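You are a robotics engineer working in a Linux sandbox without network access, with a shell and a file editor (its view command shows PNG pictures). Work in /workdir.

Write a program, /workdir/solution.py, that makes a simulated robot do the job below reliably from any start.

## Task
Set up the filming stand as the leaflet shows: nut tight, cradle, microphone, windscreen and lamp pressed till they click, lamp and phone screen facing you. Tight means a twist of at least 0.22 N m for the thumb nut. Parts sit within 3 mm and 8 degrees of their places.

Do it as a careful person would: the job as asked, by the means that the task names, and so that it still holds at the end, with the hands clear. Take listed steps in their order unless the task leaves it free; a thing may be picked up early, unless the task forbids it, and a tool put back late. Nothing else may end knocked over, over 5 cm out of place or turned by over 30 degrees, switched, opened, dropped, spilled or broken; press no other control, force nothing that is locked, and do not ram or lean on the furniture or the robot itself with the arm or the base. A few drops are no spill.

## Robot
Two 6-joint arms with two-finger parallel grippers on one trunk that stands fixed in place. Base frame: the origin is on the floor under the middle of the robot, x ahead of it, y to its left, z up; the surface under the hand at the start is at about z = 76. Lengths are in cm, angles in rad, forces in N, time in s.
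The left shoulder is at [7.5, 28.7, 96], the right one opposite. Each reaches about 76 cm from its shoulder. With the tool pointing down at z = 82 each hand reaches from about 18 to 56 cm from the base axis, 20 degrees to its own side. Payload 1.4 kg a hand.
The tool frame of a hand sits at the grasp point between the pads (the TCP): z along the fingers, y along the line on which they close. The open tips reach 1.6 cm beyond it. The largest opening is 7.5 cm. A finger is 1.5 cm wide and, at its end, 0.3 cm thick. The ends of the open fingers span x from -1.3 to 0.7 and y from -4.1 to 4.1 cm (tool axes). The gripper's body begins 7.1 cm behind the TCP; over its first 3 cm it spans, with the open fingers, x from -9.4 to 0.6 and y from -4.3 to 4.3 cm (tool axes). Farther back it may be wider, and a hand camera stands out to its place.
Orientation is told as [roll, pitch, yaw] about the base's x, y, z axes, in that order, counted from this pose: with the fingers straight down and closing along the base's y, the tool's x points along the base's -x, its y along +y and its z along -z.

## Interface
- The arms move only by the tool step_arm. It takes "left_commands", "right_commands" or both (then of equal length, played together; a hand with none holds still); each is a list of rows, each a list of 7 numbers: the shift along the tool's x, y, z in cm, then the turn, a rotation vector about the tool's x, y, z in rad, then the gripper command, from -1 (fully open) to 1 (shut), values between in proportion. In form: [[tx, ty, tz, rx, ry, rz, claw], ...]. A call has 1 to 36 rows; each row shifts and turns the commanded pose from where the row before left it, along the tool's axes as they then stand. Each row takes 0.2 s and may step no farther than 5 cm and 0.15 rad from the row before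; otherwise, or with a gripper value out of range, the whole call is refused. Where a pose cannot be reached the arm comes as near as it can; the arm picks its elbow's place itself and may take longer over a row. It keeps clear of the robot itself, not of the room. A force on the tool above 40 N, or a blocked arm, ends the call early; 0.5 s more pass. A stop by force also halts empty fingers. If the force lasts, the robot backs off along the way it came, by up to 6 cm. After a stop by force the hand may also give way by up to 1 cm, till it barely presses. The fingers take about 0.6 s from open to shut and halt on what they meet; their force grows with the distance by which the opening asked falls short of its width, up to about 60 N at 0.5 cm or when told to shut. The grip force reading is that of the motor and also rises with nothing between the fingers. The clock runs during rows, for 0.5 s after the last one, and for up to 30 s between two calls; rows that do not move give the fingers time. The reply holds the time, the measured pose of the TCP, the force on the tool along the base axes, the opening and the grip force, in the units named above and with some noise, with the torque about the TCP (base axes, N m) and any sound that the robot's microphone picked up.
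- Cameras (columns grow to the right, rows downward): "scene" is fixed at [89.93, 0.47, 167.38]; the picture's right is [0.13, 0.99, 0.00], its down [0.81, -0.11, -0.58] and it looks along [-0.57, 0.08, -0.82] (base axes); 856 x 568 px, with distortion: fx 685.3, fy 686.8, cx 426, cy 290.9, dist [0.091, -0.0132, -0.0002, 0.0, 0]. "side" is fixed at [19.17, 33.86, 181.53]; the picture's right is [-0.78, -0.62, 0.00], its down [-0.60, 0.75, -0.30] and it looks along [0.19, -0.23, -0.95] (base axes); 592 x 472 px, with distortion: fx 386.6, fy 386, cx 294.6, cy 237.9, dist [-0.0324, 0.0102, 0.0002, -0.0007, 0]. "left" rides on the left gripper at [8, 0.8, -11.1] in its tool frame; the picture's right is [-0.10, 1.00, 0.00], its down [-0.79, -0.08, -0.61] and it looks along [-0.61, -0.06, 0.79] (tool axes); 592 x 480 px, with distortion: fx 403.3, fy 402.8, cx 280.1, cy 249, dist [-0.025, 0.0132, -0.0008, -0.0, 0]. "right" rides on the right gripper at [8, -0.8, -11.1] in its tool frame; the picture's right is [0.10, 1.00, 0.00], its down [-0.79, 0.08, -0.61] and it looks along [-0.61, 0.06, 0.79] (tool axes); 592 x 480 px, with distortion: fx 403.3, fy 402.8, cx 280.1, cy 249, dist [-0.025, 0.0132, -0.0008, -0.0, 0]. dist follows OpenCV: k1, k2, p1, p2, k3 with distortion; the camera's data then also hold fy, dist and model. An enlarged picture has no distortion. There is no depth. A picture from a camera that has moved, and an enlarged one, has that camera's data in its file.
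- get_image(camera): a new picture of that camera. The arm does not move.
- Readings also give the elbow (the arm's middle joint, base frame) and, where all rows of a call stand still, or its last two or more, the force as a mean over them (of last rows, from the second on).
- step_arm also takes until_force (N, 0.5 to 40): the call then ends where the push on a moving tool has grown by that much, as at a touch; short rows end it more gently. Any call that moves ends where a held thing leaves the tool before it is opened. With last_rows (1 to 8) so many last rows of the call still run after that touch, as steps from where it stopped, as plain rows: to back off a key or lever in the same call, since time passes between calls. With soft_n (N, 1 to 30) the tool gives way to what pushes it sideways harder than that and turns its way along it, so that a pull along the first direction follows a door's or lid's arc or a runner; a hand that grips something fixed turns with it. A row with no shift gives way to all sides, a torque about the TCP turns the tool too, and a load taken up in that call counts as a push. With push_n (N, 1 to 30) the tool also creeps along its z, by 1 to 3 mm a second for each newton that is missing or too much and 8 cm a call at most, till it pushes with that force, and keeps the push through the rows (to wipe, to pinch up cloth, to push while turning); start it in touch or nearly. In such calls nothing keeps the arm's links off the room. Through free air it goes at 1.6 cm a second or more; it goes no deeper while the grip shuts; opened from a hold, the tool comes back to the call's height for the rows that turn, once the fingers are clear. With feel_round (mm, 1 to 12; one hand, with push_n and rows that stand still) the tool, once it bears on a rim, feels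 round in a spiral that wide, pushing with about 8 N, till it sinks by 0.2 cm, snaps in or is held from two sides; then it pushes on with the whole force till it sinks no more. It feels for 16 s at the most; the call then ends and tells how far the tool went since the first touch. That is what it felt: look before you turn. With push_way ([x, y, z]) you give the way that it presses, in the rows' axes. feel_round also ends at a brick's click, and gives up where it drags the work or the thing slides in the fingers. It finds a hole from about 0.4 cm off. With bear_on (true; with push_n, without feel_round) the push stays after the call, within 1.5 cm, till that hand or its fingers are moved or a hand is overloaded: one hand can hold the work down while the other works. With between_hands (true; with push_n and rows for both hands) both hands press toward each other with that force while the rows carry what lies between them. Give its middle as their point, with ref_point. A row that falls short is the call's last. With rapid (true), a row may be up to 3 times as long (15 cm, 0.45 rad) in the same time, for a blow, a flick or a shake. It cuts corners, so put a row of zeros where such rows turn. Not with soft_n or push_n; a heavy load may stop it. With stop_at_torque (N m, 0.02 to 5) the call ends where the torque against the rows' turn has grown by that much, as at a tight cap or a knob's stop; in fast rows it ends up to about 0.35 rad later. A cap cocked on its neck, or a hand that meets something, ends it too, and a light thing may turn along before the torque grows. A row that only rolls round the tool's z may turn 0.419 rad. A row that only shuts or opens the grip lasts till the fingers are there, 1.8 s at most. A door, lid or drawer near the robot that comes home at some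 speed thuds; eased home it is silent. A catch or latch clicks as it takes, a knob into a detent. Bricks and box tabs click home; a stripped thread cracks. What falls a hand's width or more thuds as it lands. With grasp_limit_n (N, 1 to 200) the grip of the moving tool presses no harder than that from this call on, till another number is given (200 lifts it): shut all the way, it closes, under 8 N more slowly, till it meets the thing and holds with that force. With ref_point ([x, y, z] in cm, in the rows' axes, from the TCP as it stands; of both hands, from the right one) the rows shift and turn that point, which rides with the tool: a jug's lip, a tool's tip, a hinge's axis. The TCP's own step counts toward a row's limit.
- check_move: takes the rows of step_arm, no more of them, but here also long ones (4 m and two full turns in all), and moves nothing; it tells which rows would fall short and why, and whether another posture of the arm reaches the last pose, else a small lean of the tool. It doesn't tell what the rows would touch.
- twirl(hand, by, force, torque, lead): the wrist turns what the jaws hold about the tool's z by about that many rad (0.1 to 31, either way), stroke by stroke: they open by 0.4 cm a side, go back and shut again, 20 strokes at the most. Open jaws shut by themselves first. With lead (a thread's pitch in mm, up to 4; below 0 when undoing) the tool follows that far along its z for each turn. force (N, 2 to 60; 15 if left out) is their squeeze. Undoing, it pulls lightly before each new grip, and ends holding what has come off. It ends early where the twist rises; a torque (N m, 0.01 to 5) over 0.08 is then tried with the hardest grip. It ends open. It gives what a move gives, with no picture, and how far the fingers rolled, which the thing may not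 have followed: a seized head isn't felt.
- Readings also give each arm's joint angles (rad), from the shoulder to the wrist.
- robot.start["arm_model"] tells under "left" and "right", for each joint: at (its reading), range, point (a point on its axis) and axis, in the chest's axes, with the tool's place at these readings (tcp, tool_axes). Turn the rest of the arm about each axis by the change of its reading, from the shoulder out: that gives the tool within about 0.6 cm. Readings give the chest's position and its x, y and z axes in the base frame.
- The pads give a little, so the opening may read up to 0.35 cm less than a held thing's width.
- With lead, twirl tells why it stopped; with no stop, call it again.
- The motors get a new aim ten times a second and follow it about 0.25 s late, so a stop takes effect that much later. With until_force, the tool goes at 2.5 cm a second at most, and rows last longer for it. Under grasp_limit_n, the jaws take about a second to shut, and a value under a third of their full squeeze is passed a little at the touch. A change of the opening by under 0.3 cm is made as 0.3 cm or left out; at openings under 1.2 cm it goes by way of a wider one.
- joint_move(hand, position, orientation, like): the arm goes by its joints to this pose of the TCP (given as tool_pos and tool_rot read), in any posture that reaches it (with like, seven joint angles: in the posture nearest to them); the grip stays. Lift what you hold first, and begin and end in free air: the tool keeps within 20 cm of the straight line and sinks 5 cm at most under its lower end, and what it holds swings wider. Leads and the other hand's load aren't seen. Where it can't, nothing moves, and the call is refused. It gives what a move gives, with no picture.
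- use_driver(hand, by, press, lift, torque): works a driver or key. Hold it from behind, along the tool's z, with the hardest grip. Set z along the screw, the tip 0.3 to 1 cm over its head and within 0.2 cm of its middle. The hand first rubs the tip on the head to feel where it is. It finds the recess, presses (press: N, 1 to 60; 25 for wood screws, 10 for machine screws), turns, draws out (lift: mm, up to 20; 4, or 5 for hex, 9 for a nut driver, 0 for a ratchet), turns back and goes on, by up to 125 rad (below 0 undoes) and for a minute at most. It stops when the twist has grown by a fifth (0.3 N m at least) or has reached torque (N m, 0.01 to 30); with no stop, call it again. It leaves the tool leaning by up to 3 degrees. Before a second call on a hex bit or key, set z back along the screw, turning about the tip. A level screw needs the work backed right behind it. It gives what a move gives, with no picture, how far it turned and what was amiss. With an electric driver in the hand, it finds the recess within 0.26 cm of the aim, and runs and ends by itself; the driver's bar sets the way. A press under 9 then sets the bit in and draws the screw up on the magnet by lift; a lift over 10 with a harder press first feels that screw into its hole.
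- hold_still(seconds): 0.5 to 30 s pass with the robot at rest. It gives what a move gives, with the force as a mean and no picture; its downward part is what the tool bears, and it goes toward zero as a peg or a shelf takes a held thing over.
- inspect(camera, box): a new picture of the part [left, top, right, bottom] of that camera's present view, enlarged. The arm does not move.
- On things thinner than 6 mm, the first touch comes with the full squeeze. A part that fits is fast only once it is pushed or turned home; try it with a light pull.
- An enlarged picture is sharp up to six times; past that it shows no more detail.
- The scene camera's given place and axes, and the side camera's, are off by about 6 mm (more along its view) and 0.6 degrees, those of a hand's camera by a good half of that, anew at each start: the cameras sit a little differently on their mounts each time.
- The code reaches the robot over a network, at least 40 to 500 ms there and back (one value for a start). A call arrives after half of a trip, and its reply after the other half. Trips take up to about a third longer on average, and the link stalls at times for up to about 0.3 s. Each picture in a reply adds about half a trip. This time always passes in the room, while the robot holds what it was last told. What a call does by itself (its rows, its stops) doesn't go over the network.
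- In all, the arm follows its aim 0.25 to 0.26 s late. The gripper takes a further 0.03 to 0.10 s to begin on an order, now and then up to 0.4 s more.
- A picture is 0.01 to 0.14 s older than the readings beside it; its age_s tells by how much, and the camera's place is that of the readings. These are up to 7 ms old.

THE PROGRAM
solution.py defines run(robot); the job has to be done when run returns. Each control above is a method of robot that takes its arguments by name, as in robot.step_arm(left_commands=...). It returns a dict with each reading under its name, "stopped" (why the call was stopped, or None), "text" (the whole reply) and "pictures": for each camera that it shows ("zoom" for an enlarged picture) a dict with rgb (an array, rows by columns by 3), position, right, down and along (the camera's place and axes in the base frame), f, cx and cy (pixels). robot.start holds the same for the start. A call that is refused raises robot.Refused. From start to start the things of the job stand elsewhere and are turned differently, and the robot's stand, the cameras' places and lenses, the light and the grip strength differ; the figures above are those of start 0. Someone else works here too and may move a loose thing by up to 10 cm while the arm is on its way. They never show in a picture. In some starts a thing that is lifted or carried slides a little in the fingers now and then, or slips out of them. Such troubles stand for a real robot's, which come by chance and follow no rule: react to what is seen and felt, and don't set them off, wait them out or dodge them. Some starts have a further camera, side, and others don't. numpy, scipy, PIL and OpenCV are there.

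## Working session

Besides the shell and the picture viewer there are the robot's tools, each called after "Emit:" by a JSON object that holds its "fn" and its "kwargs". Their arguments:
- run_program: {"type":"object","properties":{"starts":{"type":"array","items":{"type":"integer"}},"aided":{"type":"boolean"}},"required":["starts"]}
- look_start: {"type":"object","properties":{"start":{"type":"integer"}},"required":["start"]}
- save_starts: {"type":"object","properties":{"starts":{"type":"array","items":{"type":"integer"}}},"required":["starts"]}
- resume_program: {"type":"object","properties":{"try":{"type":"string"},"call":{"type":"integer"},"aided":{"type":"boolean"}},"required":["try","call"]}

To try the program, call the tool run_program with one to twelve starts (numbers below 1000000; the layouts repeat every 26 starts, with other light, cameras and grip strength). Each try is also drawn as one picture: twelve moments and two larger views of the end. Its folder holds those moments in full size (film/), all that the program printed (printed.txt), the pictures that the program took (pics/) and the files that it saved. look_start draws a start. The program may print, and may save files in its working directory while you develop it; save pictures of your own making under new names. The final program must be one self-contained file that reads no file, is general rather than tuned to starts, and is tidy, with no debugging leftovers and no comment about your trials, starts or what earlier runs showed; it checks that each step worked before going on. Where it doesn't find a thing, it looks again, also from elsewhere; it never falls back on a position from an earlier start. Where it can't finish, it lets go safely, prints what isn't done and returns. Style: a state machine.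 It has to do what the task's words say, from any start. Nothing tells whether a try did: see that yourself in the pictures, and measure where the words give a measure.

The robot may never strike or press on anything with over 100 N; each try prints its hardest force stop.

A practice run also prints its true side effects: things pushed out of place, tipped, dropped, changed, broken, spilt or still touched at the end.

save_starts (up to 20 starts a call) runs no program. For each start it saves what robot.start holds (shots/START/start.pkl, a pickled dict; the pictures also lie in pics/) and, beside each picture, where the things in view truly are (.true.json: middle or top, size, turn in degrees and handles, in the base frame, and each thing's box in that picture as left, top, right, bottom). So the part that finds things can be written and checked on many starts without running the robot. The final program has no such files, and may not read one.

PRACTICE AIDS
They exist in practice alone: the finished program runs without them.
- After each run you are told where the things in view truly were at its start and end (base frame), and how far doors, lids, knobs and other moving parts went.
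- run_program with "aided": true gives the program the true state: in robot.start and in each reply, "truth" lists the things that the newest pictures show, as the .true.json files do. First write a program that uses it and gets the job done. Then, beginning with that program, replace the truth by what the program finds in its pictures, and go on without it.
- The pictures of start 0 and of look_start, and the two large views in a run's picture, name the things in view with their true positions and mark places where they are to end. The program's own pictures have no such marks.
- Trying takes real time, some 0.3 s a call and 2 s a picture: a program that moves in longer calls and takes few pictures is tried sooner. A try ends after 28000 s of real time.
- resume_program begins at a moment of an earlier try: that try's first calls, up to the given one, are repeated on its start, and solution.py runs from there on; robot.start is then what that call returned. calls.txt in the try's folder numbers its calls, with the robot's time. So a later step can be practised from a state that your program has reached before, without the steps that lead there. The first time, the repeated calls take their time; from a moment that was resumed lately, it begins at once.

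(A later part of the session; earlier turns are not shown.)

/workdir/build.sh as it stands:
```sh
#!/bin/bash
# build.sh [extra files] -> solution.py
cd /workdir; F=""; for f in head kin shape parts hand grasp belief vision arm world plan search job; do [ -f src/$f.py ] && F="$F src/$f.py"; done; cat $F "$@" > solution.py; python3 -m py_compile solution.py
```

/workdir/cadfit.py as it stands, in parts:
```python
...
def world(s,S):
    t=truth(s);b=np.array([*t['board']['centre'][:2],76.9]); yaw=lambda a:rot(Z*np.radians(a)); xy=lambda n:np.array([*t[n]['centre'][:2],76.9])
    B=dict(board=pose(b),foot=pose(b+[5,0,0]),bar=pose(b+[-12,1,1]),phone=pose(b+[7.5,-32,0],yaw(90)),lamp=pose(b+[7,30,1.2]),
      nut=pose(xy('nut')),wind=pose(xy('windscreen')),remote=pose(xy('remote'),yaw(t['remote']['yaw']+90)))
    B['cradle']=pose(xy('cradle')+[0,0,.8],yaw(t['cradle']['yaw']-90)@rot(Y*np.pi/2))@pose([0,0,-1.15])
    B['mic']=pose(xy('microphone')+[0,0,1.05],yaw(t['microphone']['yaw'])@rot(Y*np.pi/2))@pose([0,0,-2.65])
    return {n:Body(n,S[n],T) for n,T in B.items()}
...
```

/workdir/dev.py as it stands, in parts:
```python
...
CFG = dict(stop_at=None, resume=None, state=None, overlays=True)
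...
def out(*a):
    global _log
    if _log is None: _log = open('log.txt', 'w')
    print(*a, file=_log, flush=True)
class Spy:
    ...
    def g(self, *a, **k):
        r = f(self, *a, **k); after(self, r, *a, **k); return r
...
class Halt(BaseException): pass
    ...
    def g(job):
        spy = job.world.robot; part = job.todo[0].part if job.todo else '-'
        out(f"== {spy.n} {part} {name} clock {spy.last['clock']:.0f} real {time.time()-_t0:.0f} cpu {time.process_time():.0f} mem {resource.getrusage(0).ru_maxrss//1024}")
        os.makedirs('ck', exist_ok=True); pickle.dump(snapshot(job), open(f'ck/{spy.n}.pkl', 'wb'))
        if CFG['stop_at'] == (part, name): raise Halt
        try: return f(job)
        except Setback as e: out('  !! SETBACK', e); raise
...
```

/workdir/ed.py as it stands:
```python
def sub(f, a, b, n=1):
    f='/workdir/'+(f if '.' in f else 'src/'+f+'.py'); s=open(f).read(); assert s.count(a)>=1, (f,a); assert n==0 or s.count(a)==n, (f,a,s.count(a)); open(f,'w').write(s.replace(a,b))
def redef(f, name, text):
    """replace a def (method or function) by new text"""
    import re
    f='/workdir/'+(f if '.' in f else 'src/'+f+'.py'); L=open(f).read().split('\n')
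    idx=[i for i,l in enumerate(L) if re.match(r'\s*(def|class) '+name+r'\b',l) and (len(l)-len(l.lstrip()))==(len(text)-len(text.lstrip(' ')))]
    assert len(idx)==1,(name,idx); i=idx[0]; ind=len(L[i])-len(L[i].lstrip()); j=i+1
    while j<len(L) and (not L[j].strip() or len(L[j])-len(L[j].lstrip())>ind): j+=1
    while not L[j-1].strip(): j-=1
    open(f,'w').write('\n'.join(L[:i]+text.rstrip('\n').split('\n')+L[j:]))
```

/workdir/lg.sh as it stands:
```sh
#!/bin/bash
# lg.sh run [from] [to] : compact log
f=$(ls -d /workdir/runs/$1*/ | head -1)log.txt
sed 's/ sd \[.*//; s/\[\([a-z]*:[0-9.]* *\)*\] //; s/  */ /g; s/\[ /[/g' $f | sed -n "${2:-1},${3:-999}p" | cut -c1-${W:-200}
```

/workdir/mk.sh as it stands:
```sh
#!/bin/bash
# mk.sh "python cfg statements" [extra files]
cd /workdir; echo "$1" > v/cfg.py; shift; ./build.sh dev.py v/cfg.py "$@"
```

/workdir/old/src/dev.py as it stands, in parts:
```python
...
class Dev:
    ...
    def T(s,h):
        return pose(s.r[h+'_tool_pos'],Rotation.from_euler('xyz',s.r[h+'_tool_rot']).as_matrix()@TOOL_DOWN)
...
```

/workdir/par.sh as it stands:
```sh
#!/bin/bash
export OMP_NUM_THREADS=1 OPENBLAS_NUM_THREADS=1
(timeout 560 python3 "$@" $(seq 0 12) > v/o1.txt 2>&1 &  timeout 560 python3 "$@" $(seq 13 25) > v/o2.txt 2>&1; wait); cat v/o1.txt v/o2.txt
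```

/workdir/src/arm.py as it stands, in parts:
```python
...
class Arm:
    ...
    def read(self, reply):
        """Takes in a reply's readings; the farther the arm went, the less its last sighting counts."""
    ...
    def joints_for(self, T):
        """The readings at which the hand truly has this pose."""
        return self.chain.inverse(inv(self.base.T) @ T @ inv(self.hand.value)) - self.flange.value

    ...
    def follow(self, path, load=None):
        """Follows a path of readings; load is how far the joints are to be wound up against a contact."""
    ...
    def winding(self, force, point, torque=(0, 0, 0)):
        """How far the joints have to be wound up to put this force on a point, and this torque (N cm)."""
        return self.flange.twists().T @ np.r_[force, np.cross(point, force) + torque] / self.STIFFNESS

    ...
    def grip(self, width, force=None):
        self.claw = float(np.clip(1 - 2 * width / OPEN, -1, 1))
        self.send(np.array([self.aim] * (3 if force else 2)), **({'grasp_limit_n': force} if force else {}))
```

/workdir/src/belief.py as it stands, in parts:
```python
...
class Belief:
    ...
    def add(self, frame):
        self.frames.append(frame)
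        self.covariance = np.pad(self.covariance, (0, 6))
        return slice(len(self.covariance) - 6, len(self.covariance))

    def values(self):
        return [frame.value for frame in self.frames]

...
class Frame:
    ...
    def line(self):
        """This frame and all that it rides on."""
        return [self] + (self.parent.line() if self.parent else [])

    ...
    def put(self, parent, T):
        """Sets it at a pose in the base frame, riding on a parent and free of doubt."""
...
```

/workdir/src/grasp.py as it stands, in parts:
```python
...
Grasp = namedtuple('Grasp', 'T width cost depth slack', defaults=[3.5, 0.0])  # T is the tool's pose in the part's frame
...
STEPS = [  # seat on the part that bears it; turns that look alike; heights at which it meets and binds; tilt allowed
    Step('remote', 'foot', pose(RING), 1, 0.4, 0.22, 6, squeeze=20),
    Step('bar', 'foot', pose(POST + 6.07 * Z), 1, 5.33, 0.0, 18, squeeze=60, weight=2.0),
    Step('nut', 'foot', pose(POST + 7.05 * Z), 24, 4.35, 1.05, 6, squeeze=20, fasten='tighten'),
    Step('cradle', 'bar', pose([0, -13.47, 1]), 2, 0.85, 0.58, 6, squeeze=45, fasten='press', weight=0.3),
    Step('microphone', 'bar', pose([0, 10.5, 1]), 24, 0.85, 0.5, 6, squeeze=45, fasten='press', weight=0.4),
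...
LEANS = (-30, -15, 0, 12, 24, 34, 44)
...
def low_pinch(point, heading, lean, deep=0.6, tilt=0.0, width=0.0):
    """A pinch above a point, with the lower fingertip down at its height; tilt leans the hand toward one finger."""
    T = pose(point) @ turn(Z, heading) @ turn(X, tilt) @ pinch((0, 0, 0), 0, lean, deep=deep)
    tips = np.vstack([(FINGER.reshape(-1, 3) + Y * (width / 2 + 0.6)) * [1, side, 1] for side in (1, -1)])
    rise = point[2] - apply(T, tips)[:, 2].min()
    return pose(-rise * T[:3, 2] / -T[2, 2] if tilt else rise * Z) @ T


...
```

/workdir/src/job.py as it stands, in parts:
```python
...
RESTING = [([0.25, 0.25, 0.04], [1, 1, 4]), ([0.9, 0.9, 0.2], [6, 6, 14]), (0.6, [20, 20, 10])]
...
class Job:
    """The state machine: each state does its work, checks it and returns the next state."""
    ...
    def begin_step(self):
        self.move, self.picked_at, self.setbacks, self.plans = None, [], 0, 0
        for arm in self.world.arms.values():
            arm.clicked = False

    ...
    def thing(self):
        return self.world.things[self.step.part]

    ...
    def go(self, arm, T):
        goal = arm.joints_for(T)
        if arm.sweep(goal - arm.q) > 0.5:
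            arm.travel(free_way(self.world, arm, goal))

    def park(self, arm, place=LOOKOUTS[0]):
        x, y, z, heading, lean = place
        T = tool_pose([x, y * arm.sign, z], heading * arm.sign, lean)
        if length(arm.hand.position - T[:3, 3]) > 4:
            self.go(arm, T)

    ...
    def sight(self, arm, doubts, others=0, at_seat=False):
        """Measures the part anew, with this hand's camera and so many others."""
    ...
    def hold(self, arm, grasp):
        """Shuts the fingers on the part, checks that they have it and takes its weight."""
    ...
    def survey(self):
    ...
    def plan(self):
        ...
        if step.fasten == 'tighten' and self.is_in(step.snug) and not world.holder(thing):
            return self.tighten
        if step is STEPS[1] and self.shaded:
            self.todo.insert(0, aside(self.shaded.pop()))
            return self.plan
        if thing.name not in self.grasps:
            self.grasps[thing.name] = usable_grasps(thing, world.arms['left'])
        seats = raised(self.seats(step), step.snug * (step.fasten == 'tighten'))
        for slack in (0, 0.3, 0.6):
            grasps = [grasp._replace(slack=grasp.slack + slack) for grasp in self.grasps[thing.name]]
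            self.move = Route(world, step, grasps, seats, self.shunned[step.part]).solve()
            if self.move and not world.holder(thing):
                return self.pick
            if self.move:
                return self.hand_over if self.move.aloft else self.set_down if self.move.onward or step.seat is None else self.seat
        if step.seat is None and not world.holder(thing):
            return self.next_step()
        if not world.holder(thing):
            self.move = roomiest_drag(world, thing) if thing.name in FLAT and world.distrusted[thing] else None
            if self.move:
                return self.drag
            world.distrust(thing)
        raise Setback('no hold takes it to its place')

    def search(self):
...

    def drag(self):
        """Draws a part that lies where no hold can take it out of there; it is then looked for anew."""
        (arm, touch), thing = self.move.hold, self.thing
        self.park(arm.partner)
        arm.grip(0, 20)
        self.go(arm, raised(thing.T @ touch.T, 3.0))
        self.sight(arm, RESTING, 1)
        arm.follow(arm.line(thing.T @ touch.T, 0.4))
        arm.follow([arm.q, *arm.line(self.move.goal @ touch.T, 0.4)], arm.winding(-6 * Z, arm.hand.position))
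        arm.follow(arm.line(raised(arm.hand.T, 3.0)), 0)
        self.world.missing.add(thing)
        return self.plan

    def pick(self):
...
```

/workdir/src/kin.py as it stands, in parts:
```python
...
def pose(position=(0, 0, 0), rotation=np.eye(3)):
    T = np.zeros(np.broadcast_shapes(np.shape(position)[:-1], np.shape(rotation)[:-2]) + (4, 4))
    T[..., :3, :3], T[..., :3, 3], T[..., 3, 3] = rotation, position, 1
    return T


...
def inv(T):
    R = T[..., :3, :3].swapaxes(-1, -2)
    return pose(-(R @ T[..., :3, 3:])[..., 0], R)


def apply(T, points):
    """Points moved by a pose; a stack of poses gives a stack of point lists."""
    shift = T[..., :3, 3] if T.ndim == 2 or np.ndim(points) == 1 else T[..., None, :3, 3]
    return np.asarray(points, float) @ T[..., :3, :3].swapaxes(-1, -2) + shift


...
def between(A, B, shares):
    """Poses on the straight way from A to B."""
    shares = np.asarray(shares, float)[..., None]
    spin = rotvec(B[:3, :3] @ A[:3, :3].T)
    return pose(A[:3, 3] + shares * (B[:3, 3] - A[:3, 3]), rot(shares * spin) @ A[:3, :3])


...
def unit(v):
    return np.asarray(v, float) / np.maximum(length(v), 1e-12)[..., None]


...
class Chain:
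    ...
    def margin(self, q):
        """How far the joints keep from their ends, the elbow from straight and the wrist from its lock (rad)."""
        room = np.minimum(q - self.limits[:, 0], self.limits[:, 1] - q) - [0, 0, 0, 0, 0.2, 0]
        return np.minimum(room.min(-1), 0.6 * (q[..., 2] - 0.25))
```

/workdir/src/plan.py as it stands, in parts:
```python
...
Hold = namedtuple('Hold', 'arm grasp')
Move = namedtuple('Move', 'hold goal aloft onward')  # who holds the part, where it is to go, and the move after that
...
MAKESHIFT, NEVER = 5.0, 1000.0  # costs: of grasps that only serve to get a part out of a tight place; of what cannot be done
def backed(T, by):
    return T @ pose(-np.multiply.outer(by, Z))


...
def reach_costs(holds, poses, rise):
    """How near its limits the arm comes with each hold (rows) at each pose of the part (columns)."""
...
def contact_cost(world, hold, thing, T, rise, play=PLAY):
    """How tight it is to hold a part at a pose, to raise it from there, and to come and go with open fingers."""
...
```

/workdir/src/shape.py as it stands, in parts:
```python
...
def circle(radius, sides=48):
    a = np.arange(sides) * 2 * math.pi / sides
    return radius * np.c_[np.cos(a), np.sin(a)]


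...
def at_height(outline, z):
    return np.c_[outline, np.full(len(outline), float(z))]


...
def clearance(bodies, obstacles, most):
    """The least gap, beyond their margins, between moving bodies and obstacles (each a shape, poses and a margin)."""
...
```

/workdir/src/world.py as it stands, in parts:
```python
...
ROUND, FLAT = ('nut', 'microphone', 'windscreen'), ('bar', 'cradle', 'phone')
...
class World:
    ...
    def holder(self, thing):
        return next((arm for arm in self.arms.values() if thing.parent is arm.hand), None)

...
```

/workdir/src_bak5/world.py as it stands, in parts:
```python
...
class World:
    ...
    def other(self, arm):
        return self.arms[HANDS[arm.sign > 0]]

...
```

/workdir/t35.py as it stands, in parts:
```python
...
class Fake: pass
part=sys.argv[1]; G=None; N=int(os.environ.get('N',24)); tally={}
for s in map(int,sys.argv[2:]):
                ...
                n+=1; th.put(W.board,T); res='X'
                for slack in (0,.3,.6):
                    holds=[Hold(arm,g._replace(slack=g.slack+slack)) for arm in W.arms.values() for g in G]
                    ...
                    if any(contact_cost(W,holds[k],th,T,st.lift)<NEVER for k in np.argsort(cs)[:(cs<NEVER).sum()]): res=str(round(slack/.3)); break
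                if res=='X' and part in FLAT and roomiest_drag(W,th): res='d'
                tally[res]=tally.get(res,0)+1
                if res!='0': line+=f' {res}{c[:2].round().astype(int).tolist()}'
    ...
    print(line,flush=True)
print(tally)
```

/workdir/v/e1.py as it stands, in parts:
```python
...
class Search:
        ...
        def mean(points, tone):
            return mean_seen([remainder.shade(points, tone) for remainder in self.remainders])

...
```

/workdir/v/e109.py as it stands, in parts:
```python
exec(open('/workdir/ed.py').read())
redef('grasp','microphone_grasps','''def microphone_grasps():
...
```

```bash
cd /workdir && cat src/arm.py; grep -n "def tool_pose" -A8 src/kin.py; grep -n "^def clearance" -A32 src/shape.py; cat exp.py | head -80
```

```text
# ---------------------------------------------------------------- moving the arms

class Setback(Exception):
    """A step went wrong in a way that another try may mend."""


class Arm:
    """One arm. Its joints are springs with friction, so each aim is led by the lag that its joint will show."""
    STIFFNESS = np.array([8000, 8000, 8000, 1000, 1000, 1000])  # N cm / rad
    MOST_WOUND = 0.55  # rad; beyond this the arm counts as blocked

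    def __init__(self, robot, belief, side):
        start = robot.start
        self.robot, self.belief, self.side, self.sign = robot, belief, side, 1 if side == 'left' else -1
        self.chain = Chain(start['arm_model'][side], np.array(start['chest position']))
        self.aim = self.read_pose(start)
        mount = inv(self.aim) @ camera_pose(start['pictures'][side])
        self.base = Frame(belief, 'base').loosen(0.1, 0.05, pose(self.chain.points[0]))
        self.flange = Flange(belief, self.base, self.chain, [0.7, 0.7, 0.7, 1.8, 1.8, 2.5])
        self.hand = Frame(belief, 'palm', self.flange, shape=palm_shape(mount), blur=0.3)
        self.camera = Frame(belief, side, self.hand, mount).loosen(0.25, 0.2)
        self.fingers = [Frame(belief, 'finger', self.hand, shape=finger_shape(s), blur=0.03) for s in (1, -1)]
        self.links = [Frame(belief, 'link', self.base, shape=shape, blur=0.5) for shape in link_shapes(self.chain)]
        self.bodies = [self.hand, *self.fingers, *self.links]
        self.pedestal = Shape(2.0).solid(rod(self.chain.points[0] - 6 * Z, self.chain.points[1], 4.0))
        self.lens = Lens(start['pictures'][side], self.camera)
        self.lag = np.radians([[0, 0.28], [0.12, 0.58], [-0.35, 0.55], [0.15, 0.45], [0.05, 0.33], [0, 0.38]])  # sag, friction
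        self.lag_doubt = np.tile(np.diag(np.radians([0.3, 0.15]) ** 2), (6, 1, 1))
        self.claw, self.load, self.clicked = -1.0, np.zeros(6), False
        self.weight, self.centre = 0.0, np.zeros(3)  # of what the hand bears
        self.partner = None
        self.read(start)

    @property
    def q(self):
        return self.flange.reading

    def read_pose(self, reply):
        return pose(reply[self.side + '_tool_pos'], Rotation.from_euler('xyz', reply[self.side + '_tool_rot']).as_matrix() @ TOOL_DOWN)

    def read(self, reply):
        """Takes in a reply's readings; the farther the arm went, the less its last sighting counts."""
        q = self.chain.inverse(self.read_pose(reply))
        moved = length(q - self.q)
        self.flange.reading, self.width = q, reply[self.side + '_grip_width']
        self.force, self.torque = np.array(reply[self.side + '_wrist_force']), np.array(reply[self.side + '_ft_torque'])
        keep = math.exp(-moved / 0.6 - 0.03 * (moved > 0.001))
        self.hand.value = between(np.eye(4), self.hand.value, keep)
        self.hand.fade(keep)
        self.hand.loosen(0.1 * math.sqrt(1 - keep ** 2), 0.3 * math.sqrt(1 - keep ** 2))
        self.lag_doubt += np.diag([0.004, 0.001]) ** 2 * moved + np.diag([0.0003, 0.0001]) ** 2
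        for finger, s in zip(self.fingers, (1, -1)):
            finger.value = pose(Y * s * self.width / 2)
        for link, T in zip(self.links, self.chain.links(q + self.flange.value)[1:]):
            link.value = T
        self.belief.refresh()

    def joints_for(self, T):
        """The readings at which the hand truly has this pose."""
        return self.chain.inverse(inv(self.base.T) @ T @ inv(self.hand.value)) - self.flange.value

    def pose_at(self, q):
        return self.base.T @ self.chain.forward(q + self.flange.value) @ self.hand.value

    def placed(self, q, width):
        """Palm, fingers and links for a stack of readings: each a shape, its poses and the margin that it needs."""
        hand, links = self.pose_at(q), self.base.T @ self.chain.links(q + self.flange.value)
        fingers = [(f.shape, hand @ pose(np.multiply.outer(s * width / 2, Y)), 0.0) for f, s in zip(self.fingers, (1, -1))]
        return [(self.hand.shape, hand, 0.5), *fingers, *[(link.shape, links[:, k + 1], 0.8) for k, link in enumerate(self.links)]]

    def room(self, q, width, obstacles, most, held=None):
        """How far the arm and what it holds keep from obstacles, and from its own upper links, at a stack of readings."""
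        palm, _, _, upper, forearm, _ = bodies = self.placed(q, width)
        load = [(held.shape, palm[1] @ held.value, 0.0)] if held else []
        pairs = (bodies + load, obstacles), (bodies[:3] + load, [upper, (self.pedestal, pose(), 0.8)]), (load, [forearm])
        return np.min([clearance(moving, others, most) for moving, others in pairs if moving], 0)

    def obstacles(self, q, width):
        return [(shape, poses[0], margin + 0.5) for shape, poses, margin in self.placed(q[None], width)]

    @staticmethod
    def sweep(change):
        """About how far the hand's parts move for a change of the joints."""
        return length(change * [50, 50, 45, 25, 22, 13])

    def send(self, aims, **options):
        """Plays these commanded poses."""
        for first in range(0, len(aims), 36):
            chunk = aims[first:first + 36]
            steps = inv(np.array([self.aim, *chunk[:-1]])) @ chunk
            rows = np.c_[steps[:, :3, 3], rotvec(steps[:, :3, :3]), np.full(len(steps), self.claw)]
            reply = self.robot.step_arm(**{self.side + '_commands': rows.tolist()}, **options)
            self.read(reply)
            if length(self.partner.chain.inverse(self.partner.read_pose(reply)) - self.partner.q) > 0.005:
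                self.partner.read(reply)
            self.aim = chunk[-1]
            for sound in re.findall('snap|click|pop', str(reply.get('heard'))):
                self.clicked = sound != 'pop'
            if reply['stopped'] or 'out of reach' in reply['text']:
                self.partner.anchor(reply)
                self.anchor(reply)
                raise Setback(reply['stopped'] or f'the {self.side} hand fell short')

    def anchor(self, reply):
        """After a call that was cut short, makes the place where the arm stands its commanded pose."""
        self.aim, self.load = self.read_pose(reply), np.zeros(6)
        with contextlib.suppress(self.robot.Refused):
            self.read(self.robot.joint_move(hand=self.side, position=reply[self.side + '_tool_pos'],
                                            orientation=reply[self.side + '_tool_rot'], like=reply[self.side + '_joint angles']))

    def droop(self, q, centre):
        """How far the joints give for each newton that the hand bears at a point of its frame."""
        wrench = np.concatenate(np.broadcast_arrays(Z, np.cross(apply(self.chain.forward(q), centre), Z)), -1)
        return (wrench[..., None, :] @ self.chain.twists(q))[..., 0, :] / self.STIFFNESS

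    def take_weight(self, weight, centre):
        """Winds the joints up for a weight at a point, or unwinds them, so that the hand stays where it is."""
        change, self.centre = weight - self.weight, apply(inv(self.hand.T), centre)
        given = change * self.droop(self.q, self.centre)
        if abs(change) > 0.6:
            self.follow([self.q] * 3, np.outer([1 / 3, 2 / 3, 1], given))
            self.load = np.zeros(6)
        self.weight = weight
        self.belief.covariance[self.flange.slot, self.flange.slot] += np.diag(0.3 * given) ** 2
        self.lag_doubt[:, 0, 0] += (0.2 * given) ** 2

    def follow(self, path, load=None):
        """Follows a path of readings; load is how far the joints are to be wound up against a contact."""
        (sag, friction), droops = self.lag.T, self.weight * self.droop(np.array([self.q, *path]), self.centre)
        before, anchor, last = self.q, self.q, self.chain.inverse(self.aim)
        lead, commands = np.clip(last - self.q - sag - droops[0] - self.load, -friction - 0.004, friction + 0.004), []
        for target, droop, wound in zip(path, droops[1:], np.broadcast_to(0 if load is None else load, np.shape(path))):
            way = np.sign(target - anchor) * (np.abs(target - anchor) > 0.0006)
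            least = np.where(np.abs(target - before) < 0.006, np.maximum(friction, way * lead), friction)
            lead, anchor = np.where(way, way * least, lead), np.where(way, target, anchor)
            command = target + sag + droop + lead + wound
            command = np.clip(command, self.chain.limits[:, 0] + 0.01, self.chain.limits[:, 1] - 0.01)
            A, B = self.chain.forward(np.array([last, command]))
            pieces = 1 + int(max(length(A[:3, 3] - B[:3, 3]) / 4.5, angle_between(A, B) / 7.8))
            commands.extend(np.linspace(last, command, pieces + 1)[1:])
            last = command
        asked, self.load = np.sign(lead) * (anchor - before) * (not self.load.any()), wound
        self.send(self.chain.forward(np.array(commands + [last])))
        if load is None:
            for j in np.flatnonzero(np.maximum(asked, np.sign(lead) * (self.q - before)) > 0.008):
                row = np.array([1, np.sign(lead[j])])
                gain = self.lag_doubt[j] @ row / (row @ self.lag_doubt[j] @ row + 0.002 ** 2)
                self.lag[j] += gain * np.clip(last[j] - self.q[j] - droop[j] - row @ self.lag[j], -0.02, 0.02)
                self.lag_doubt[j] -= np.outer(gain, row @ self.lag_doubt[j])
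            self.lag[:, 1] = np.clip(self.lag[:, 1], 0.002, 0.025)

    def travel(self, vias):
        """Goes through these joint angles, easing in and out at each."""
        path = [self.q]
        for via in vias:
            rows = 3 + int(max(self.sweep(via - path[-1]) / 3.2, np.abs(via - path[-1]).max() / 0.085))
            path.extend(path[-1] + np.outer(1 - np.cos(np.linspace(0, math.pi, rows + 1)[1:]), via - path[-1]) / 2)
        self.follow(np.array(path[1:]))

    def winding(self, force, point, torque=(0, 0, 0)):
        """How far the joints have to be wound up to put this force on a point, and this torque (N cm)."""
        return self.flange.twists().T @ np.r_[force, np.cross(point, force) + torque] / self.STIFFNESS

    def line(self, T, pace=1.0):
        """The readings on a straight way of the hand, with at most this many cm to a row."""
        rows = 1 + int(max(length(T[:3, 3] - self.hand.position), angle_between(T, self.hand.T) / 4) / pace)
        return self.joints_for(between(self.hand.T, T, np.arange(1, rows + 1) / rows))

    def settle(self, T, point=None, within=(0.08, 0.08, 0.2), degrees=1.2, tries=4):
        """Nudges the hand to a pose, till a point that rides with it (by default the TCP) is this near its place.

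        A joint never stops just where it should, so each nudge uses only those joints that are worth that scatter."""
        local = np.zeros(3) if point is None else apply(inv(self.hand.T), point)
        scale = 1 / np.r_[np.broadcast_to(within, 3), np.radians([degrees] * 3)]
        for left in range(tries, -1, -1):
            here = apply(self.hand.T, local)
            error = scale * np.r_[apply(T, local) - here, rotvec(T[:3, :3] @ self.hand.T[:3, :3].T)]
            if length(error) < 1 or not left:
                return length(error) < 1
            if length(error / scale * [1, 1, 1, 10, 10, 10]) > 0.6:
                self.follow(self.line(T, 0.7))
                continue
            effects = scale[:, None] * (adjoint(pose(-here)) @ self.flange.twists())
            choices = []
            for joints in itertools.product((0, 1), repeat=6):
                A = effects * joints
                step = np.linalg.solve(A.T @ A + 2000 * np.eye(6), A.T @ error)
                choices.append((length(error - A @ step) ** 2 + 2000 * step @ step + (A * A).sum() * 0.002 ** 2, step))
            self.follow([self.q + min(choices[1:], key=lambda choice: choice[0])[1]])

    def grip(self, width, force=None):
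        self.claw = float(np.clip(1 - 2 * width / OPEN, -1, 1))
        self.send(np.array([self.aim] * (3 if force else 2)), **({'grasp_limit_n': force} if force else {}))
86:def tool_pose(position, heading=0.0, lean=0.0, roll=0.0):
87-    """Tool that leans from straight down toward the heading and is then rolled about its z (degrees)."""
88-    return pose(position) @ turn(Z, heading) @ turn(-Y, lean) @ pose(rotation=TOOL_DOWN) @ turn(Z, roll)
89-
90-
91-class Chain:
92-    """Kinematics of one arm, from the robot's own arm model."""
93-    USED = [0, 1, 3, 4, 5, 6]
94-
166:def clearance(bodies, obstacles, most):
167-    """The least gap, beyond their margins, between moving bodies and obstacles (each a shape, poses and a margin)."""
168-    gaps = np.full(len(bodies[0][1]), float(most))
169-    for other, place, spare in obstacles:
170-        back = inv(place)
171-        for shape, poses, margin in bodies:
172-            gaps = np.minimum(gaps, other.gap(shape, back @ poses, most + margin + spare) - margin - spare)
173-    return gaps
def experiment(job, spy):
    """scripted slip-outs: the fingers open a little at some point after the pick"""
    W = job.world; job.survey(); job.shaded = []
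    rng = np.random.default_rng(int(spy.start['pictures']['scene']['rgb'].sum()) + CFG.get('seed', 0))
    by = {s.part: s for s in STEPS}
    def nominal(step): return (W.things['foot'].T if step.on == 'foot' else nominal(by[step.on])) @ step.seat
    seats = job.seats
    job.seats = lambda step: seats(step) if step.on == 'board' else nominal(step) @ turn(Z, np.arange(step.turns) * 360 / step.turns)
    follow, plan = Arm.follow, {}
    def slipping(arm, path, load=None):
        name = job.step.part
        if name in plan and W.holder(job.thing) is arm and load is None:
            path = np.array(path); p = (arm.pose_at(path) @ job.thing.value)[:, :3, 3]
            far = length(p - job.picked_at[0][:3, 3]) > plan[name]
            if far.any():
                k = far.argmax(); out('  SLIP', name, plan.pop(name), p[k])
                follow(arm, path[:k + 1]); arm.claw = float(np.clip(1 - 2 * (arm.width + 0.5) / OPEN, -1, 1))
                follow(arm, np.array([*path[k:k + 4], *[path[min(k + 3, len(path) - 1)]] * 2]))
                if W.holder(job.thing): follow(arm, arm.line(raised(arm.hand.T, 4.0), 0.4))
                raise Setback('scripted slip')
        return follow(arm, path, load)
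    Arm.follow = slipping
    def seat():
        out('  RECOVERED' if job.step.part not in plan else '  carry', job.step.part)
        arm = job.move.hold.arm
        job.carry(arm, job.above(job.step.entry + 1.0, job.move.goal))
        job.sight(arm, HELD, 1)
        job.todo[0] = aside(job.step); job.begin_step(); plan.pop(job.step.part, 0)
        return job.plan
    real = job.seat
    job.seat = lambda: real() if job.step.on == 'board' or job.step.part in ('remote', 'bar', 'lamp') else seat()
    job.todo = [by[n] for n in CFG['parts']]
    for s in job.todo: plan[s.part] = rng.uniform(2.0, 7.0)
    job.check = lambda: None
    for s in list(job.todo):
        job.todo = [s]; job.abandoned = []; job.begin_step(); job.run(job.plan)
```

```bash
cd /workdir && cat > v/e110.py <<'EOF'
exec(open('/workdir/ed.py').read())
redef('plan','roomiest_drag','''def drag_touches(thing, way):
    """Poses of the shut fingertips from which they take a lying part this way: on top of a flat part, and behind any other."""
    shape, cloud, flat = thing.shape, apply(thing.T, thing.shape.cloud), thing.name in FLAT
    postures = np.array([low_pinch(np.zeros(3), heading, lean, tilt=tilt) for heading, lean, tilt
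                         in itertools.product(range(-90, 91, 15), LEANS[2:], [0] if flat else (0, -22, 22, -44, 44))])
    for share in (0, -0.7, 0.7):
        point = apply(thing.T, shape.middle + share * np.diag(shape.half)[shape.half.argmax()]) * [1, 1, 0]
        rear = ((cloud - point) @ way)[np.abs(np.cross(cloud - point, way)[:, 2]) < 1].min(initial=0)
        for gap in [0] if flat else (1.0, 2.0):
            yield pose(point + (cloud[:, 2].max() * Z if flat else (rear - gap) * way + (cloud[:, 2].min() + 0.3) * Z)) @ postures


def roomiest_drag(world, thing):
    """The touch that takes a lying part toward where it has the most room round it."""
    part, obstacles, shifts = (thing.shape, thing.T, 0.0), world.obstacles([thing]), at_height(circle(4.5, 12), 0)
    cloud, taken = apply(thing.T, thing.shape.cloud), np.vstack([apply(T, other.cloud) for other, T, _ in obstacles])
    gaps = cKDTree(taken[taken[:, 2] > cloud[:, 2].min() + 0.5, :2]).query((cloud + shifts[:, None])[..., :2])[0]
    shifts = shifts[np.argsort(0.08 * shifts[:, 0] - np.minimum(gaps, 2.5).mean(1))[:8]]
    free = clearance([(thing.shape, pose(share * shifts + 0.4 * Z) @ thing.T, 0.0) for share in (0.4, 0.8)], obstacles, 0.0) > -0.3
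    for shift in shifts[free & (np.ptp(cloud[:, 2]) < 4.5)]:
        for tools, arm in itertools.product(drag_touches(thing, unit(shift)), world.arms.values()):
            q = arm.joints_for(np.array([backed(pose(share * shift) @ tools, back) for share, back in ((0, 3), (0, 0), (0.5, 0), (1, 0), (1, 3))]))
            good = (arm.chain.margin(q).min(0) > 0.08) & (np.ptp(q, axis=0).max(-1) < 0.9)
            if good.any():
                room = np.min([arm.room(row[good], 0.0, obstacles + [part] * (k < 2 and thing.name not in FLAT), 0.3) for k, row in enumerate(q)], 0)
                if room.max() > 0.05:
                    tool = tools[good][np.argmax(room - 0.05 * tools[good, 2, 2])]
                    return Move(Hold(arm, Grasp(inv(thing.T) @ tool, 0.0, 0.0)), pose(shift) @ thing.T, False, None)
''')
redef('job','drag','''    def drag(self):
        """Draws a part that lies where no hold can take it out of there; it is then looked for anew."""
        (arm, touch), thing, shift = self.move.hold, self.thing, self.move.goal @ inv(self.thing.T)
        self.park(arm.partner)
        arm.grip(0, 20)
        self.go(arm, backed(thing.T @ touch.T, 3.0))
        self.sight(arm, RESTING, 1)
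        arm.follow(arm.line(thing.T @ touch.T, 0.4))
        arm.follow([arm.q, *arm.line(shift @ thing.T @ touch.T, 0.3)], arm.winding(-6 * (thing.name in FLAT) * Z, arm.hand.position))
        arm.follow(arm.line(backed(arm.hand.T, 3.0)), 0)
        self.world.missing.add(thing)
        return self.plan
''')
sub('job',"if thing.name in FLAT and world.distrusted[thing] else None","if world.distrusted[thing] else None")
EOF
python3 v/e110.py && ./mk.sh pass && python3 - <<'EOF'
s=open('/workdir/t35.py').read()
a=s.index("                for slack in (0,.3,.6):"); b=s.index("                tally[res]")
s=s[:a]+'''                def first(T):
                    for slack in (0,.3,.6):
                        holds=[Hold(arm,g._replace(slack=g.slack+slack)) for arm in W.arms.values() for g in G]
                        cs=reach_costs(holds,T[None],st.lift)[:,0]+[h.grasp.cost for h in holds]
                        if any(contact_cost(W,holds[k],th,T,st.lift)<NEVER for k in np.argsort(cs)[:(cs<NEVER).sum()]): return str(round(slack/.3))
                res=''
                for k in range(4):
                    f=first(th.T)
                    if f: res+=f; break
                    t0=time.time(); m=roomiest_drag(W,th); worst=max(worst,time.time()-t0)
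                    if not m: res+='X'; break
                    res+='d'; th.put(W.board,between(th.T,m.goal,0.75))
'''+s[b:]
s=s.replace("tally={}","tally={}; worst=0").replace("print(tally)","print(tally,worst)")
open('/workdir/t35.py','w').write(s)
EOF
time ./par.sh t35.py microphone | grep -E "X|d.*\[|\{" | cut -c1-170;  for p in nut cradle; do echo == $p; N=16 ./par.sh t35.py $p | grep -E "X|d.*\[|\{|rror" | cut -c1-170; done
```

```text
0 [42. 10.] d0[7, 24]
1 [42.  5.] d0[7, 25] 2[9, 23]
3 [42.  0.] 2[10, 24] 1[9, 23] 1[9, 23] d0[5, 26]
9 [47.  5.] 1[7, 23] d0[6, 34]
{'0': 300, 'd0': 4, '2': 4, '1': 4} 2.5519723892211914
15 [47.  0.] d0[9, 22] 2[7, 22] d1[9, 23]
16 [47. 10.] d0[5, 26] d0[7, 25] 1[6, 24]
17 [47. 10.] d0[8, 23] 1[9, 19] 2[10, 12]
18 [37.  0.] 1[7, 22] 2[7, 24] d2[8, 24] 1[7, 24] 1[11, 25]
19 [47. -5.] 2[7, 26] d0[8, 24]
20 [42.  0.] 1[6, 22] 1[7, 25] d0[7, 26] d0[8, 24] 2[11, 24]
22 [42. -5.] d0[6, 23] d0[6, 24] d0[8, 23] d0[6, 24]
25 [37. 15.] d0[8, 27] d0[8, 24]
{'1': 8, '0': 284, 'd0': 13, '2': 5, 'd1': 1, 'd2': 1} 7.895190000534058
== nut
0 [42. 10.] d0[12, -12] d1[9, -13] 2[11, -13]
3 [42.  0.] d0[9, -13] d0[13, 0] d2[13, -1] 1[7, -14] 2[14, 0] 2[10, -13] 1[9, -14] 1[6, -13]
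{'d0': 3, '0': 192, 'd1': 1, '2': 4, 'd2': 1, '1': 7} 60.76020789146423
16 [47. 10.] d1[14, -11] 2[11, -14] ddd1[9, -12] 2[10, -16] 1[10, -18]
17 [47. 10.] ddd1[13, -6] d1[13, -14] 1[14, -14] 2[12, -16] d2[13, -11]
22 [42. -5.] d0[9, -13]
24 [37.  0.] d0[9, -11]
{'0': 192, '1': 5, 'd1': 2, '2': 4, 'ddd1': 2, 'd2': 1, 'd0': 2} 21.892972707748413
== cradle
4 [47. 10.] 2[11, -18] dd1[13, -27] d2[13, -26] dd0[13, -22] 2[14, -22]
{'0': 201, '1': 2, '2': 2, 'dd1': 1, 'd2': 1, 'dd0': 1} 0.14072108268737793
{'0': 208} 0
real	2m46.890s
user	4m18.984s
sys	0m3.330s
```

```bash
cd /workdir && cat > v/e111.py <<'EOF'
exec(open('/workdir/ed.py').read())
sub('job',"""        for slack in (0, 0.3, 0.6):
""","""        for slack in (0, 0.3, 0.6) if world.holder(thing) or self.setbacks % 5 < 4 else [0]:
""")
sub('job',"if world.distrusted[thing] else None","if world.distrusted[thing] or self.setbacks > 3 else None")
sub('job',"""        self.world.missing.add(thing)
        return self.plan

    def pick""","""        self.world.missing.add(thing)
        self.setbacks += 1
        return self.plan

    def pick""")
EOF
python3 v/e111.py; grep -n "resume\|stop_at" dev.py | head -20; ./mk.sh "CFG.update(resume=('/workdir/runs/044_start99',401), state='plan', stop_at=('windscreen','pick'))"; W=170 ./lg.sh 044_start95 | grep -n "phone" | head -5
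```

```text
12:CFG = dict(stop_at=None, resume=None, state=None, overlays=True)
134:        if CFG['stop_at'] == (part, name): raise Halt
143:        if CFG['resume']:
144:            folder, n = CFG['resume']; spy.start = pickle.load(open(f'{folder}/start.pkl', 'rb')); spy.n = n
147:        if CFG['resume']:
152:        else: job.run(getattr(job, CFG['state'] or ('plan' if CFG['resume'] else 'survey')))
46:== 59 microphone plan clock 124 real 220 cpu 34 mem 366
48:== 59 microphone pick clock 124 real 222 cpu 36 mem 366
49: 63 see microphone 0.75 v80 togrip [-12.6 9. -76.9]mm [4.8 -0.8 10.3]
50:== 64 microphone plan clock 136 real 234 cpu 38 mem 366
52:== 64 microphone pick clock 136 real 236 cpu 39 mem 366
```

Emit:
{"fn": "resume_program", "kwargs": {"try": "044_start99", "call": 401}}

```text
start 99: the program ran to its end; ended at 920 s after 76 calls; force stops 0; side effects: none; picture: runs/045_start99/film.png
truly, at the start (base frame, cm): shutter remote middle [44.6, -32.9, 77.5], turned -21.0 degrees; cross bar middle [40.0, 4.0, 78.4], turned -90.0 degrees; pink phone middle [59.5, -27.0, 84.2], turned 0.0 degrees; thumb nut middle [56.9, -36.2, 77.6], turned -137.0 degrees; phone cradle middle [43.9, -16.5, 77.7], turned -99.0 degrees; microphone middle [50.8, 31.1, 77.9], turned -179.0 degrees; foam windscreen middle [40.7, 31.9, 78.9], turned -52.0 degrees; small ring lamp middle [59.0, 35.0, 87.6], turned -90.0 degrees; filming stand work board middle [52.0, 5.0, 78.0], turned -90.0 degrees; filming stand foot middle [57.0, 5.0, 82.6], turned -90.0 degrees
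truly, at the end (base frame, cm): shutter remote middle [54.3, 5.0, 78.9], turned -90.0 degrees; cross bar middle [59.8, 3.0, 83.4], turned -91.0 degrees; pink phone middle [59.5, -27.0, 84.2], turned 0.0 degrees; thumb nut middle [59.8, 5.0, 84.6], turned -101.0 degrees; phone cradle middle [59.5, -8.5, 85.1], turned 88.0 degrees; microphone middle [60.1, 15.5, 86.6], turned -125.0 degrees; foam windscreen middle [40.7, 31.9, 78.9], turned -52.0 degrees; small ring lamp middle [59.0, 35.0, 87.6], turned -90.0 degrees; filming stand foot middle [57.0, 5.0, 82.6], turned -90.0 degrees; filming stand work board middle [52.0, 5.0, 78.0], turned -90.0 degrees; leaflet middle [82.0, 5.0, 89.3], turned -90.0 degrees
```

```bash
cd /workdir; cat runs/045_start99/printed.txt; W=150 ./lg.sh 045_start99 1 40; cat > v/force.py <<'EOF'
_plan = Job.plan
def plan(self):
    if not getattr(Job, 'forced', 0):
        Job.forced = 1; self.setbacks = 4
    return _plan(self)
Job.plan = plan
EOF
sed -n 120,160p dev.py
```

```text
== 401 microphone plan clock 784 real 1328 cpu 1 mem 91
== 401 microphone search clock 784 real 1328 cpu 1 mem 91
 closer microphone [(0.49, [57.0, 32.0, 78.0]), (0.49, [57.0, 32.0, 78.0]), (0.48, [57.0, 32.0, 78.0]), (0.3, [57.0, 32.0, 78.0])] -> 0.62
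 find mic 0.62 [57.3 32.4 77.6] up[-1. -0. 0.]
== 413 microphone plan clock 797 real 1366 cpu 17 mem 439
 route cost 1001.8
 route L2.3[-0.8 -0.3 5.9] [54.1 32.8 78.4] h-25 l44 > [37.7 16.2 78.4] h39 l44 _ L2.1[-0.9 0. 2.9] [39.4 18.7 78.6] h61 l30 > [58.4 15.4 86.4] h44 l6
== 413 microphone pick clock 797 real 1370 cpu 20 mem 439
 417 see microphone 0.68 v51 togrip [1.3 3.2 -56.2]mm [0.5 0.9 -0.3]
 418 settle True in 1 err [-0.6 0.5 0.2] 0.2deg margin 0.92
 419 see microphone 0.59 v71 togrip [0. 0.4 -24. ]mm [0.2 -0.1 0.1]
 420 settle True in 1 err [-0.5 -1.8 -0. ] 0.2deg margin 0.95
 421 see microphone 0.58 v89 togrip [-0.5 -1.6 0.1]mm [0.2 0. 0.5]
 422 settle True in 1 err [-0.4 -1.4 0.1] 0.2deg margin 0.95
 423 grip left 0.0 45 -> 1.48 42.1
 426 see microphone 0.63 v141 inhand 
== 426 microphone plan clock 835 real 1413 cpu 25 mem 439
 route L1.6[-0.9 0. 6. ] [54.2 32.8 79.9] h-23 l44 > [38. -9.1 78.5] h-60 l45 _ R2.1[-1. 0. 2.7] [39.7 -12. 78.6] h-61 l15 > [58.1 15.8 86.2] h14 l75 
== 426 microphone set_down clock 835 real 1414 cpu 26 mem 439
 428 see microphone 0.64 v149 inhand [3.1 1.1 0.7]mm [1.2 -3.2 -1.3]
 430 settle True in 2 err [0.8 1.5 0.2] 0.4deg margin 1.02
 431 push rows 3 F [-0.9 1.7 0.5] M [0.05 0.05 -0.02] w 1.46 off [-180.2 303.9 -58.4]
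 434 see microphone 0.65 v165 togrip [-9.9 -3.3 -71.1]mm [0.9 -3.1 -0.9]
== 434 microphone plan clock 854 real 1449 cpu 30 mem 439
 route R2.1[-1. 0. 2.7] [40. -12.2 78.6] h-59 l15 > [58.1 15.8 86.2] h14 l75 cost 2.9
== 434 microphone pick clock 854 real 1449 cpu 30 mem 439
 439 see microphone 0.77 v165 togrip [5.1 -3.6 -76.2]mm [0.1 1.1 0.1]
 440 settle True in 1 err [-0.1 -0.8 0.1] 0.4deg margin 0.66
 441 see microphone 0.78 v165 togrip [-0.2 -0.4 -29.7]mm [0. 0.4 0.2]
 442 settle True in 1 err [-0.4 -0.7 -1. ] 0.3deg margin 0.62
 443 see microphone 0.67 v165 togrip [0.1 0.4 0.7]mm [-0.2 0.1 -0.4]
 443 settle True in 0 err [-0.2 -0.4 -0.6] 0.4deg margin 0.62
 444 grip right 0.0 45 -> 1.98 44.6
 447 see microphone 0.78 v165 inhand 
== 447 microphone plan clock 880 real 1486 cpu 32 mem 439
 route R2.1[-0.9 0. 2.6] [39.9 -12.5 81. ] h-61 l14 > [58.1 15.8 86.1] h14 l74 cost 2.1
== 447 microphone seat clock 880 real 1486 cpu 32 mem 439
 455 see microphone 0.72 v165 inhand [-1.1 0.4 -0.4]mm [0.7 0.7 0.4] toseat [-1.8 3.1 41.4]mm [0.9 0.6 0.8]
 458 settle False in 3 err [-0.1 -0.8 -2.5] 0.5deg margin 0.45
 461 see microphone 0.73 v165 inhand [0.1 -0.1 -0. ]mm [-0.1 -0.2 -0.2] toseat [-0.1 -1. 8.7]mm [-0.5 -0.1 -0.5]
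    if load is not None and J.todo:
        out(f"    {arm.robot.n} push rows {len(path)} F {arm.force} M {arm.torque} w {arm.width} off {(J.offset()*10).round(1)}")
_f = Arm.follow
def _follow0(arm, *a, **k):
    arm._before = arm.q; return _f(arm, *a, **k)
Arm.follow = _follow0
patch(Arm, 'follow', _follow)
class Halt(BaseException): pass
def traced(name):
    f = getattr(Job, name)
    def g(job):
        spy = job.world.robot; part = job.todo[0].part if job.todo else '-'
        out(f"== {spy.n} {part} {name} clock {spy.last['clock']:.0f} real {time.time()-_t0:.0f} cpu {time.process_time():.0f} mem {resource.getrusage(0).ru_maxrss//1024}")
        os.makedirs('ck', exist_ok=True); pickle.dump(snapshot(job), open(f'ck/{spy.n}.pkl', 'wb'))
        if CFG['stop_at'] == (part, name): raise Halt
        try: return f(job)
        except Setback as e: out('  !! SETBACK', e); raise
    setattr(Job, name, g)
def run(robot):
    for name in 'survey plan search drag straighten pick set_down hand_over seat press tighten release check recover finish give_up clear_way mend'.split():
        if hasattr(Job, name): traced(name)
    spy = Spy(robot)
    try:
        if CFG['resume']:
            folder, n = CFG['resume']; spy.start = pickle.load(open(f'{folder}/start.pkl', 'rb')); spy.n = n
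        pickle.dump(spy.start, open('start.pkl', 'wb'))
        job = Job(spy); job.world.job = spy.job = job
        if CFG['resume']:
            restore(job, pickle.load(open(f'{folder}/ck/{n}.pkl', 'rb')))
            if 'clock' not in spy.last: spy.last = dict(clock=0)
            if CFG['state'] not in (None, 'plan') and CFG.get('replan', True): job.plan()
        if 'experiment' in globals(): experiment(job, spy)
        else: job.run(getattr(job, CFG['state'] or ('plan' if CFG['resume'] else 'survey')))
    except Halt: out('halted')
    except Exception: out(traceback.format_exc())
    out(f"== {spy.n} end clock {spy.last['clock']:.0f} real {time.time()-_t0:.0f} cpu {time.process_time():.0f} mem {resource.getrusage(0).ru_maxrss//1024}")
```

```bash
cd /workdir && cat > v/expdrag.py <<'EOF'
def experiment(job, spy):
    W = job.world
    if not CFG['resume']: job.survey()
    job.shaded = []; by = {s.part: s for s in STEPS}
    for n in CFG['parts']:
        job.todo = [by[n]]; job.begin_step(); th = job.thing
        try:
            if th in W.missing: job.search()
            mid = lambda: apply(th.T, th.shape.middle)
            before = mid(); job.move = roomiest_drag(W, th)
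            if not job.move: out('no drag', n); continue
            T = th.T @ job.move.hold.grasp.T; want = job.move.goal[:3, 3] - th.position
            job.drag(); job.search()
            out('DRAG', n, job.move.hold.arm.side, 'tool z', T[:3, 2].round(2), 'want', want.round(1), 'got', (mid() - before).round(1), 'up', th.T[:3, 2].round(1))
        except Setback as e: out('DRAG', n, 'failed', e)
EOF
./mk.sh "CFG.update(resume=('/workdir/runs/044_start99',401), state='plan', parts=['microphone','microphone','windscreen'])" v/expdrag.py
```

```text
(no output)
```

Emit:
{"fn": "resume_program", "kwargs": {"try": "044_start99", "call": 401}}

```text
start 99: the program ran to its end; ended at 960 s after 66 calls; force stops 0; side effects: none; picture: runs/046_start99/film.png
truly, at the start (base frame, cm): shutter remote middle [44.6, -32.9, 77.5], turned -21.0 degrees; cross bar middle [40.0, 4.0, 78.4], turned -90.0 degrees; pink phone middle [59.5, -27.0, 84.2], turned 0.0 degrees; thumb nut middle [56.9, -36.2, 77.6], turned -137.0 degrees; phone cradle middle [43.9, -16.5, 77.7], turned -99.0 degrees; microphone middle [50.8, 31.1, 77.9], turned -179.0 degrees; foam windscreen middle [40.7, 31.9, 78.9], turned -52.0 degrees; small ring lamp middle [59.0, 35.0, 87.6], turned -90.0 degrees; filming stand work board middle [52.0, 5.0, 78.0], turned -90.0 degrees; filming stand foot middle [57.0, 5.0, 82.6], turned -90.0 degrees
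truly, at the end (base frame, cm): shutter remote middle [54.3, 5.0, 78.9], turned -90.0 degrees; cross bar middle [59.8, 3.0, 83.4], turned -91.0 degrees; pink phone middle [59.5, -27.0, 84.2], turned 0.0 degrees; thumb nut middle [59.8, 5.0, 84.6], turned -101.0 degrees; phone cradle middle [59.5, -8.5, 85.1], turned 88.0 degrees; microphone middle [58.5, 31.5, 77.9], turned 101.0 degrees; foam windscreen middle [35.7, 32.0, 78.9], turned -71.0 degrees; small ring lamp middle [59.0, 35.0, 87.6], turned -90.0 degrees
```

```bash
cd /workdir && grep -h "DRAG\|no drag\|SETB\|Error" runs/046*/log.txt; ./mk.sh "CFG.update(parts=['remote','nut','cradle','microphone','nut','microphone'])" v/expdrag.py
```

```text
DRAG microphone left tool z [ 0.72  0.23 -0.66] want [-2.2 -3.9  0. ] got [ 0.1 -0.4 -0. ] up [-1.  -0.3  0. ]
DRAG microphone left tool z [ 0.69  0.5  -0.52] want [-4.5  0.   0. ] got [-0.1  0.1  0. ] up [-1.  -0.2  0. ]
DRAG windscreen left tool z [-0.    0.37 -0.93] want [-4.5  0.   0. ] got [-5.   0.1  0. ] up [ 0. -0.  1.]
```

Emit:
{"fn": "run_program", "kwargs": {"starts": [3,16]}}

```text
start 3: the program ran to its end; ended at 307 s after 120 calls; force stops 0; side effects: none; picture: runs/047_start3/film.png
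truly, at the start (base frame, cm): shutter remote middle [33.2, -37.8, 77.5], turned 22.0 degrees; cross bar middle [30.0, -1.0, 78.4], turned -90.0 degrees; pink phone middle [49.5, -32.0, 84.2], turned 0.0 degrees; thumb nut middle [57.0, -9.1, 77.6], turned -57.0 degrees; phone cradle middle [42.3, -41.0, 77.7], turned 93.0 degrees; microphone middle [45.3, 19.4, 77.9], turned 104.0 degrees; foam windscreen middle [31.2, 29.3, 78.9], turned -19.0 degrees; small ring lamp middle [49.0, 30.0, 87.6], turned -90.0 degrees; filming stand work board middle [42.0, 0.0, 78.0], turned -90.0 degrees; filming stand foot middle [47.0, 0.0, 82.6], turned -90.0 degrees
truly, at the end (base frame, cm): shutter remote middle [30.2, -38.0, 77.5], turned 24.0 degrees; cross bar middle [30.0, -1.0, 78.4], turned -90.0 degrees; pink phone middle [49.5, -32.0, 84.2], turned 0.0 degrees; thumb nut middle [54.5, -14.8, 77.6], turned -28.0 degrees; phone cradle middle [42.2, -41.1, 77.7], turned 93.0 degrees; microphone middle [40.6, 21.2, 77.9], turned -176.0 degrees; foam windscreen middle [31.2, 29.3, 78.9], turned -19.0 degrees; small ring lamp middle [49.0, 30.0, 87.6], turned -90.0 degrees

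start 16: the program ran to its end; ended at 310 s after 120 calls; force stops 0; side effects: none; picture: runs/047_start16/film.png
truly, at the start (base frame, cm): shutter remote middle [56.2, -28.5, 77.5], turned -128.0 degrees; cross bar middle [35.0, 9.0, 78.4], turned -90.0 degrees; pink phone middle [54.5, -22.0, 84.2], turned 0.0 degrees; thumb nut middle [61.8, -7.4, 77.6], turned -28.0 degrees; phone cradle middle [29.1, -1.3, 77.3], turned 92.0 degrees; microphone middle [48.5, 27.7, 77.9], turned 103.0 degrees; foam windscreen middle [38.0, 36.4, 78.9], turned -91.0 degrees; small ring lamp middle [54.0, 40.0, 87.6], turned -90.0 degrees; filming stand work board middle [47.0, 10.0, 78.0], turned -90.0 degrees; filming stand foot middle [52.0, 10.0, 82.6], turned -90.0 degrees
truly, at the end (base frame, cm): shutter remote middle [52.2, -29.0, 77.5], turned -117.0 degrees; cross bar middle [35.0, 9.0, 78.4], turned -90.0 degrees; pink phone middle [54.5, -22.0, 84.2], turned 0.0 degrees; thumb nut middle [57.0, -8.5, 77.6], turned -9.0 degrees; phone cradle middle [29.1, -1.3, 77.3], turned 92.0 degrees; microphone middle [47.6, 33.1, 77.9], turned 69.0 degrees; foam windscreen middle [38.0, 36.4, 78.9], turned -91.0 degrees; small ring lamp middle [54.0, 40.0, 87.6], turned -90.0 degrees; dragon t-shirt middle [45.4, -65.4, 80.1], its own corners (two of the hem, then the upper outer ends) [[31.9, -61.0, 76.2], [45.5, -63.6, 76.1], [36.9, -73.0, 76.3], [38.5, -57.6, 76.1]], the middle of its top edge [59.4, -66.3, 76.9], 13% lying open
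truly, parts that move: laptop lid turns from 0 (shut) to 125 (open) degrees: 110.1 at the start, 110.1 to 110.1 on the way, 110.1 at the end
```

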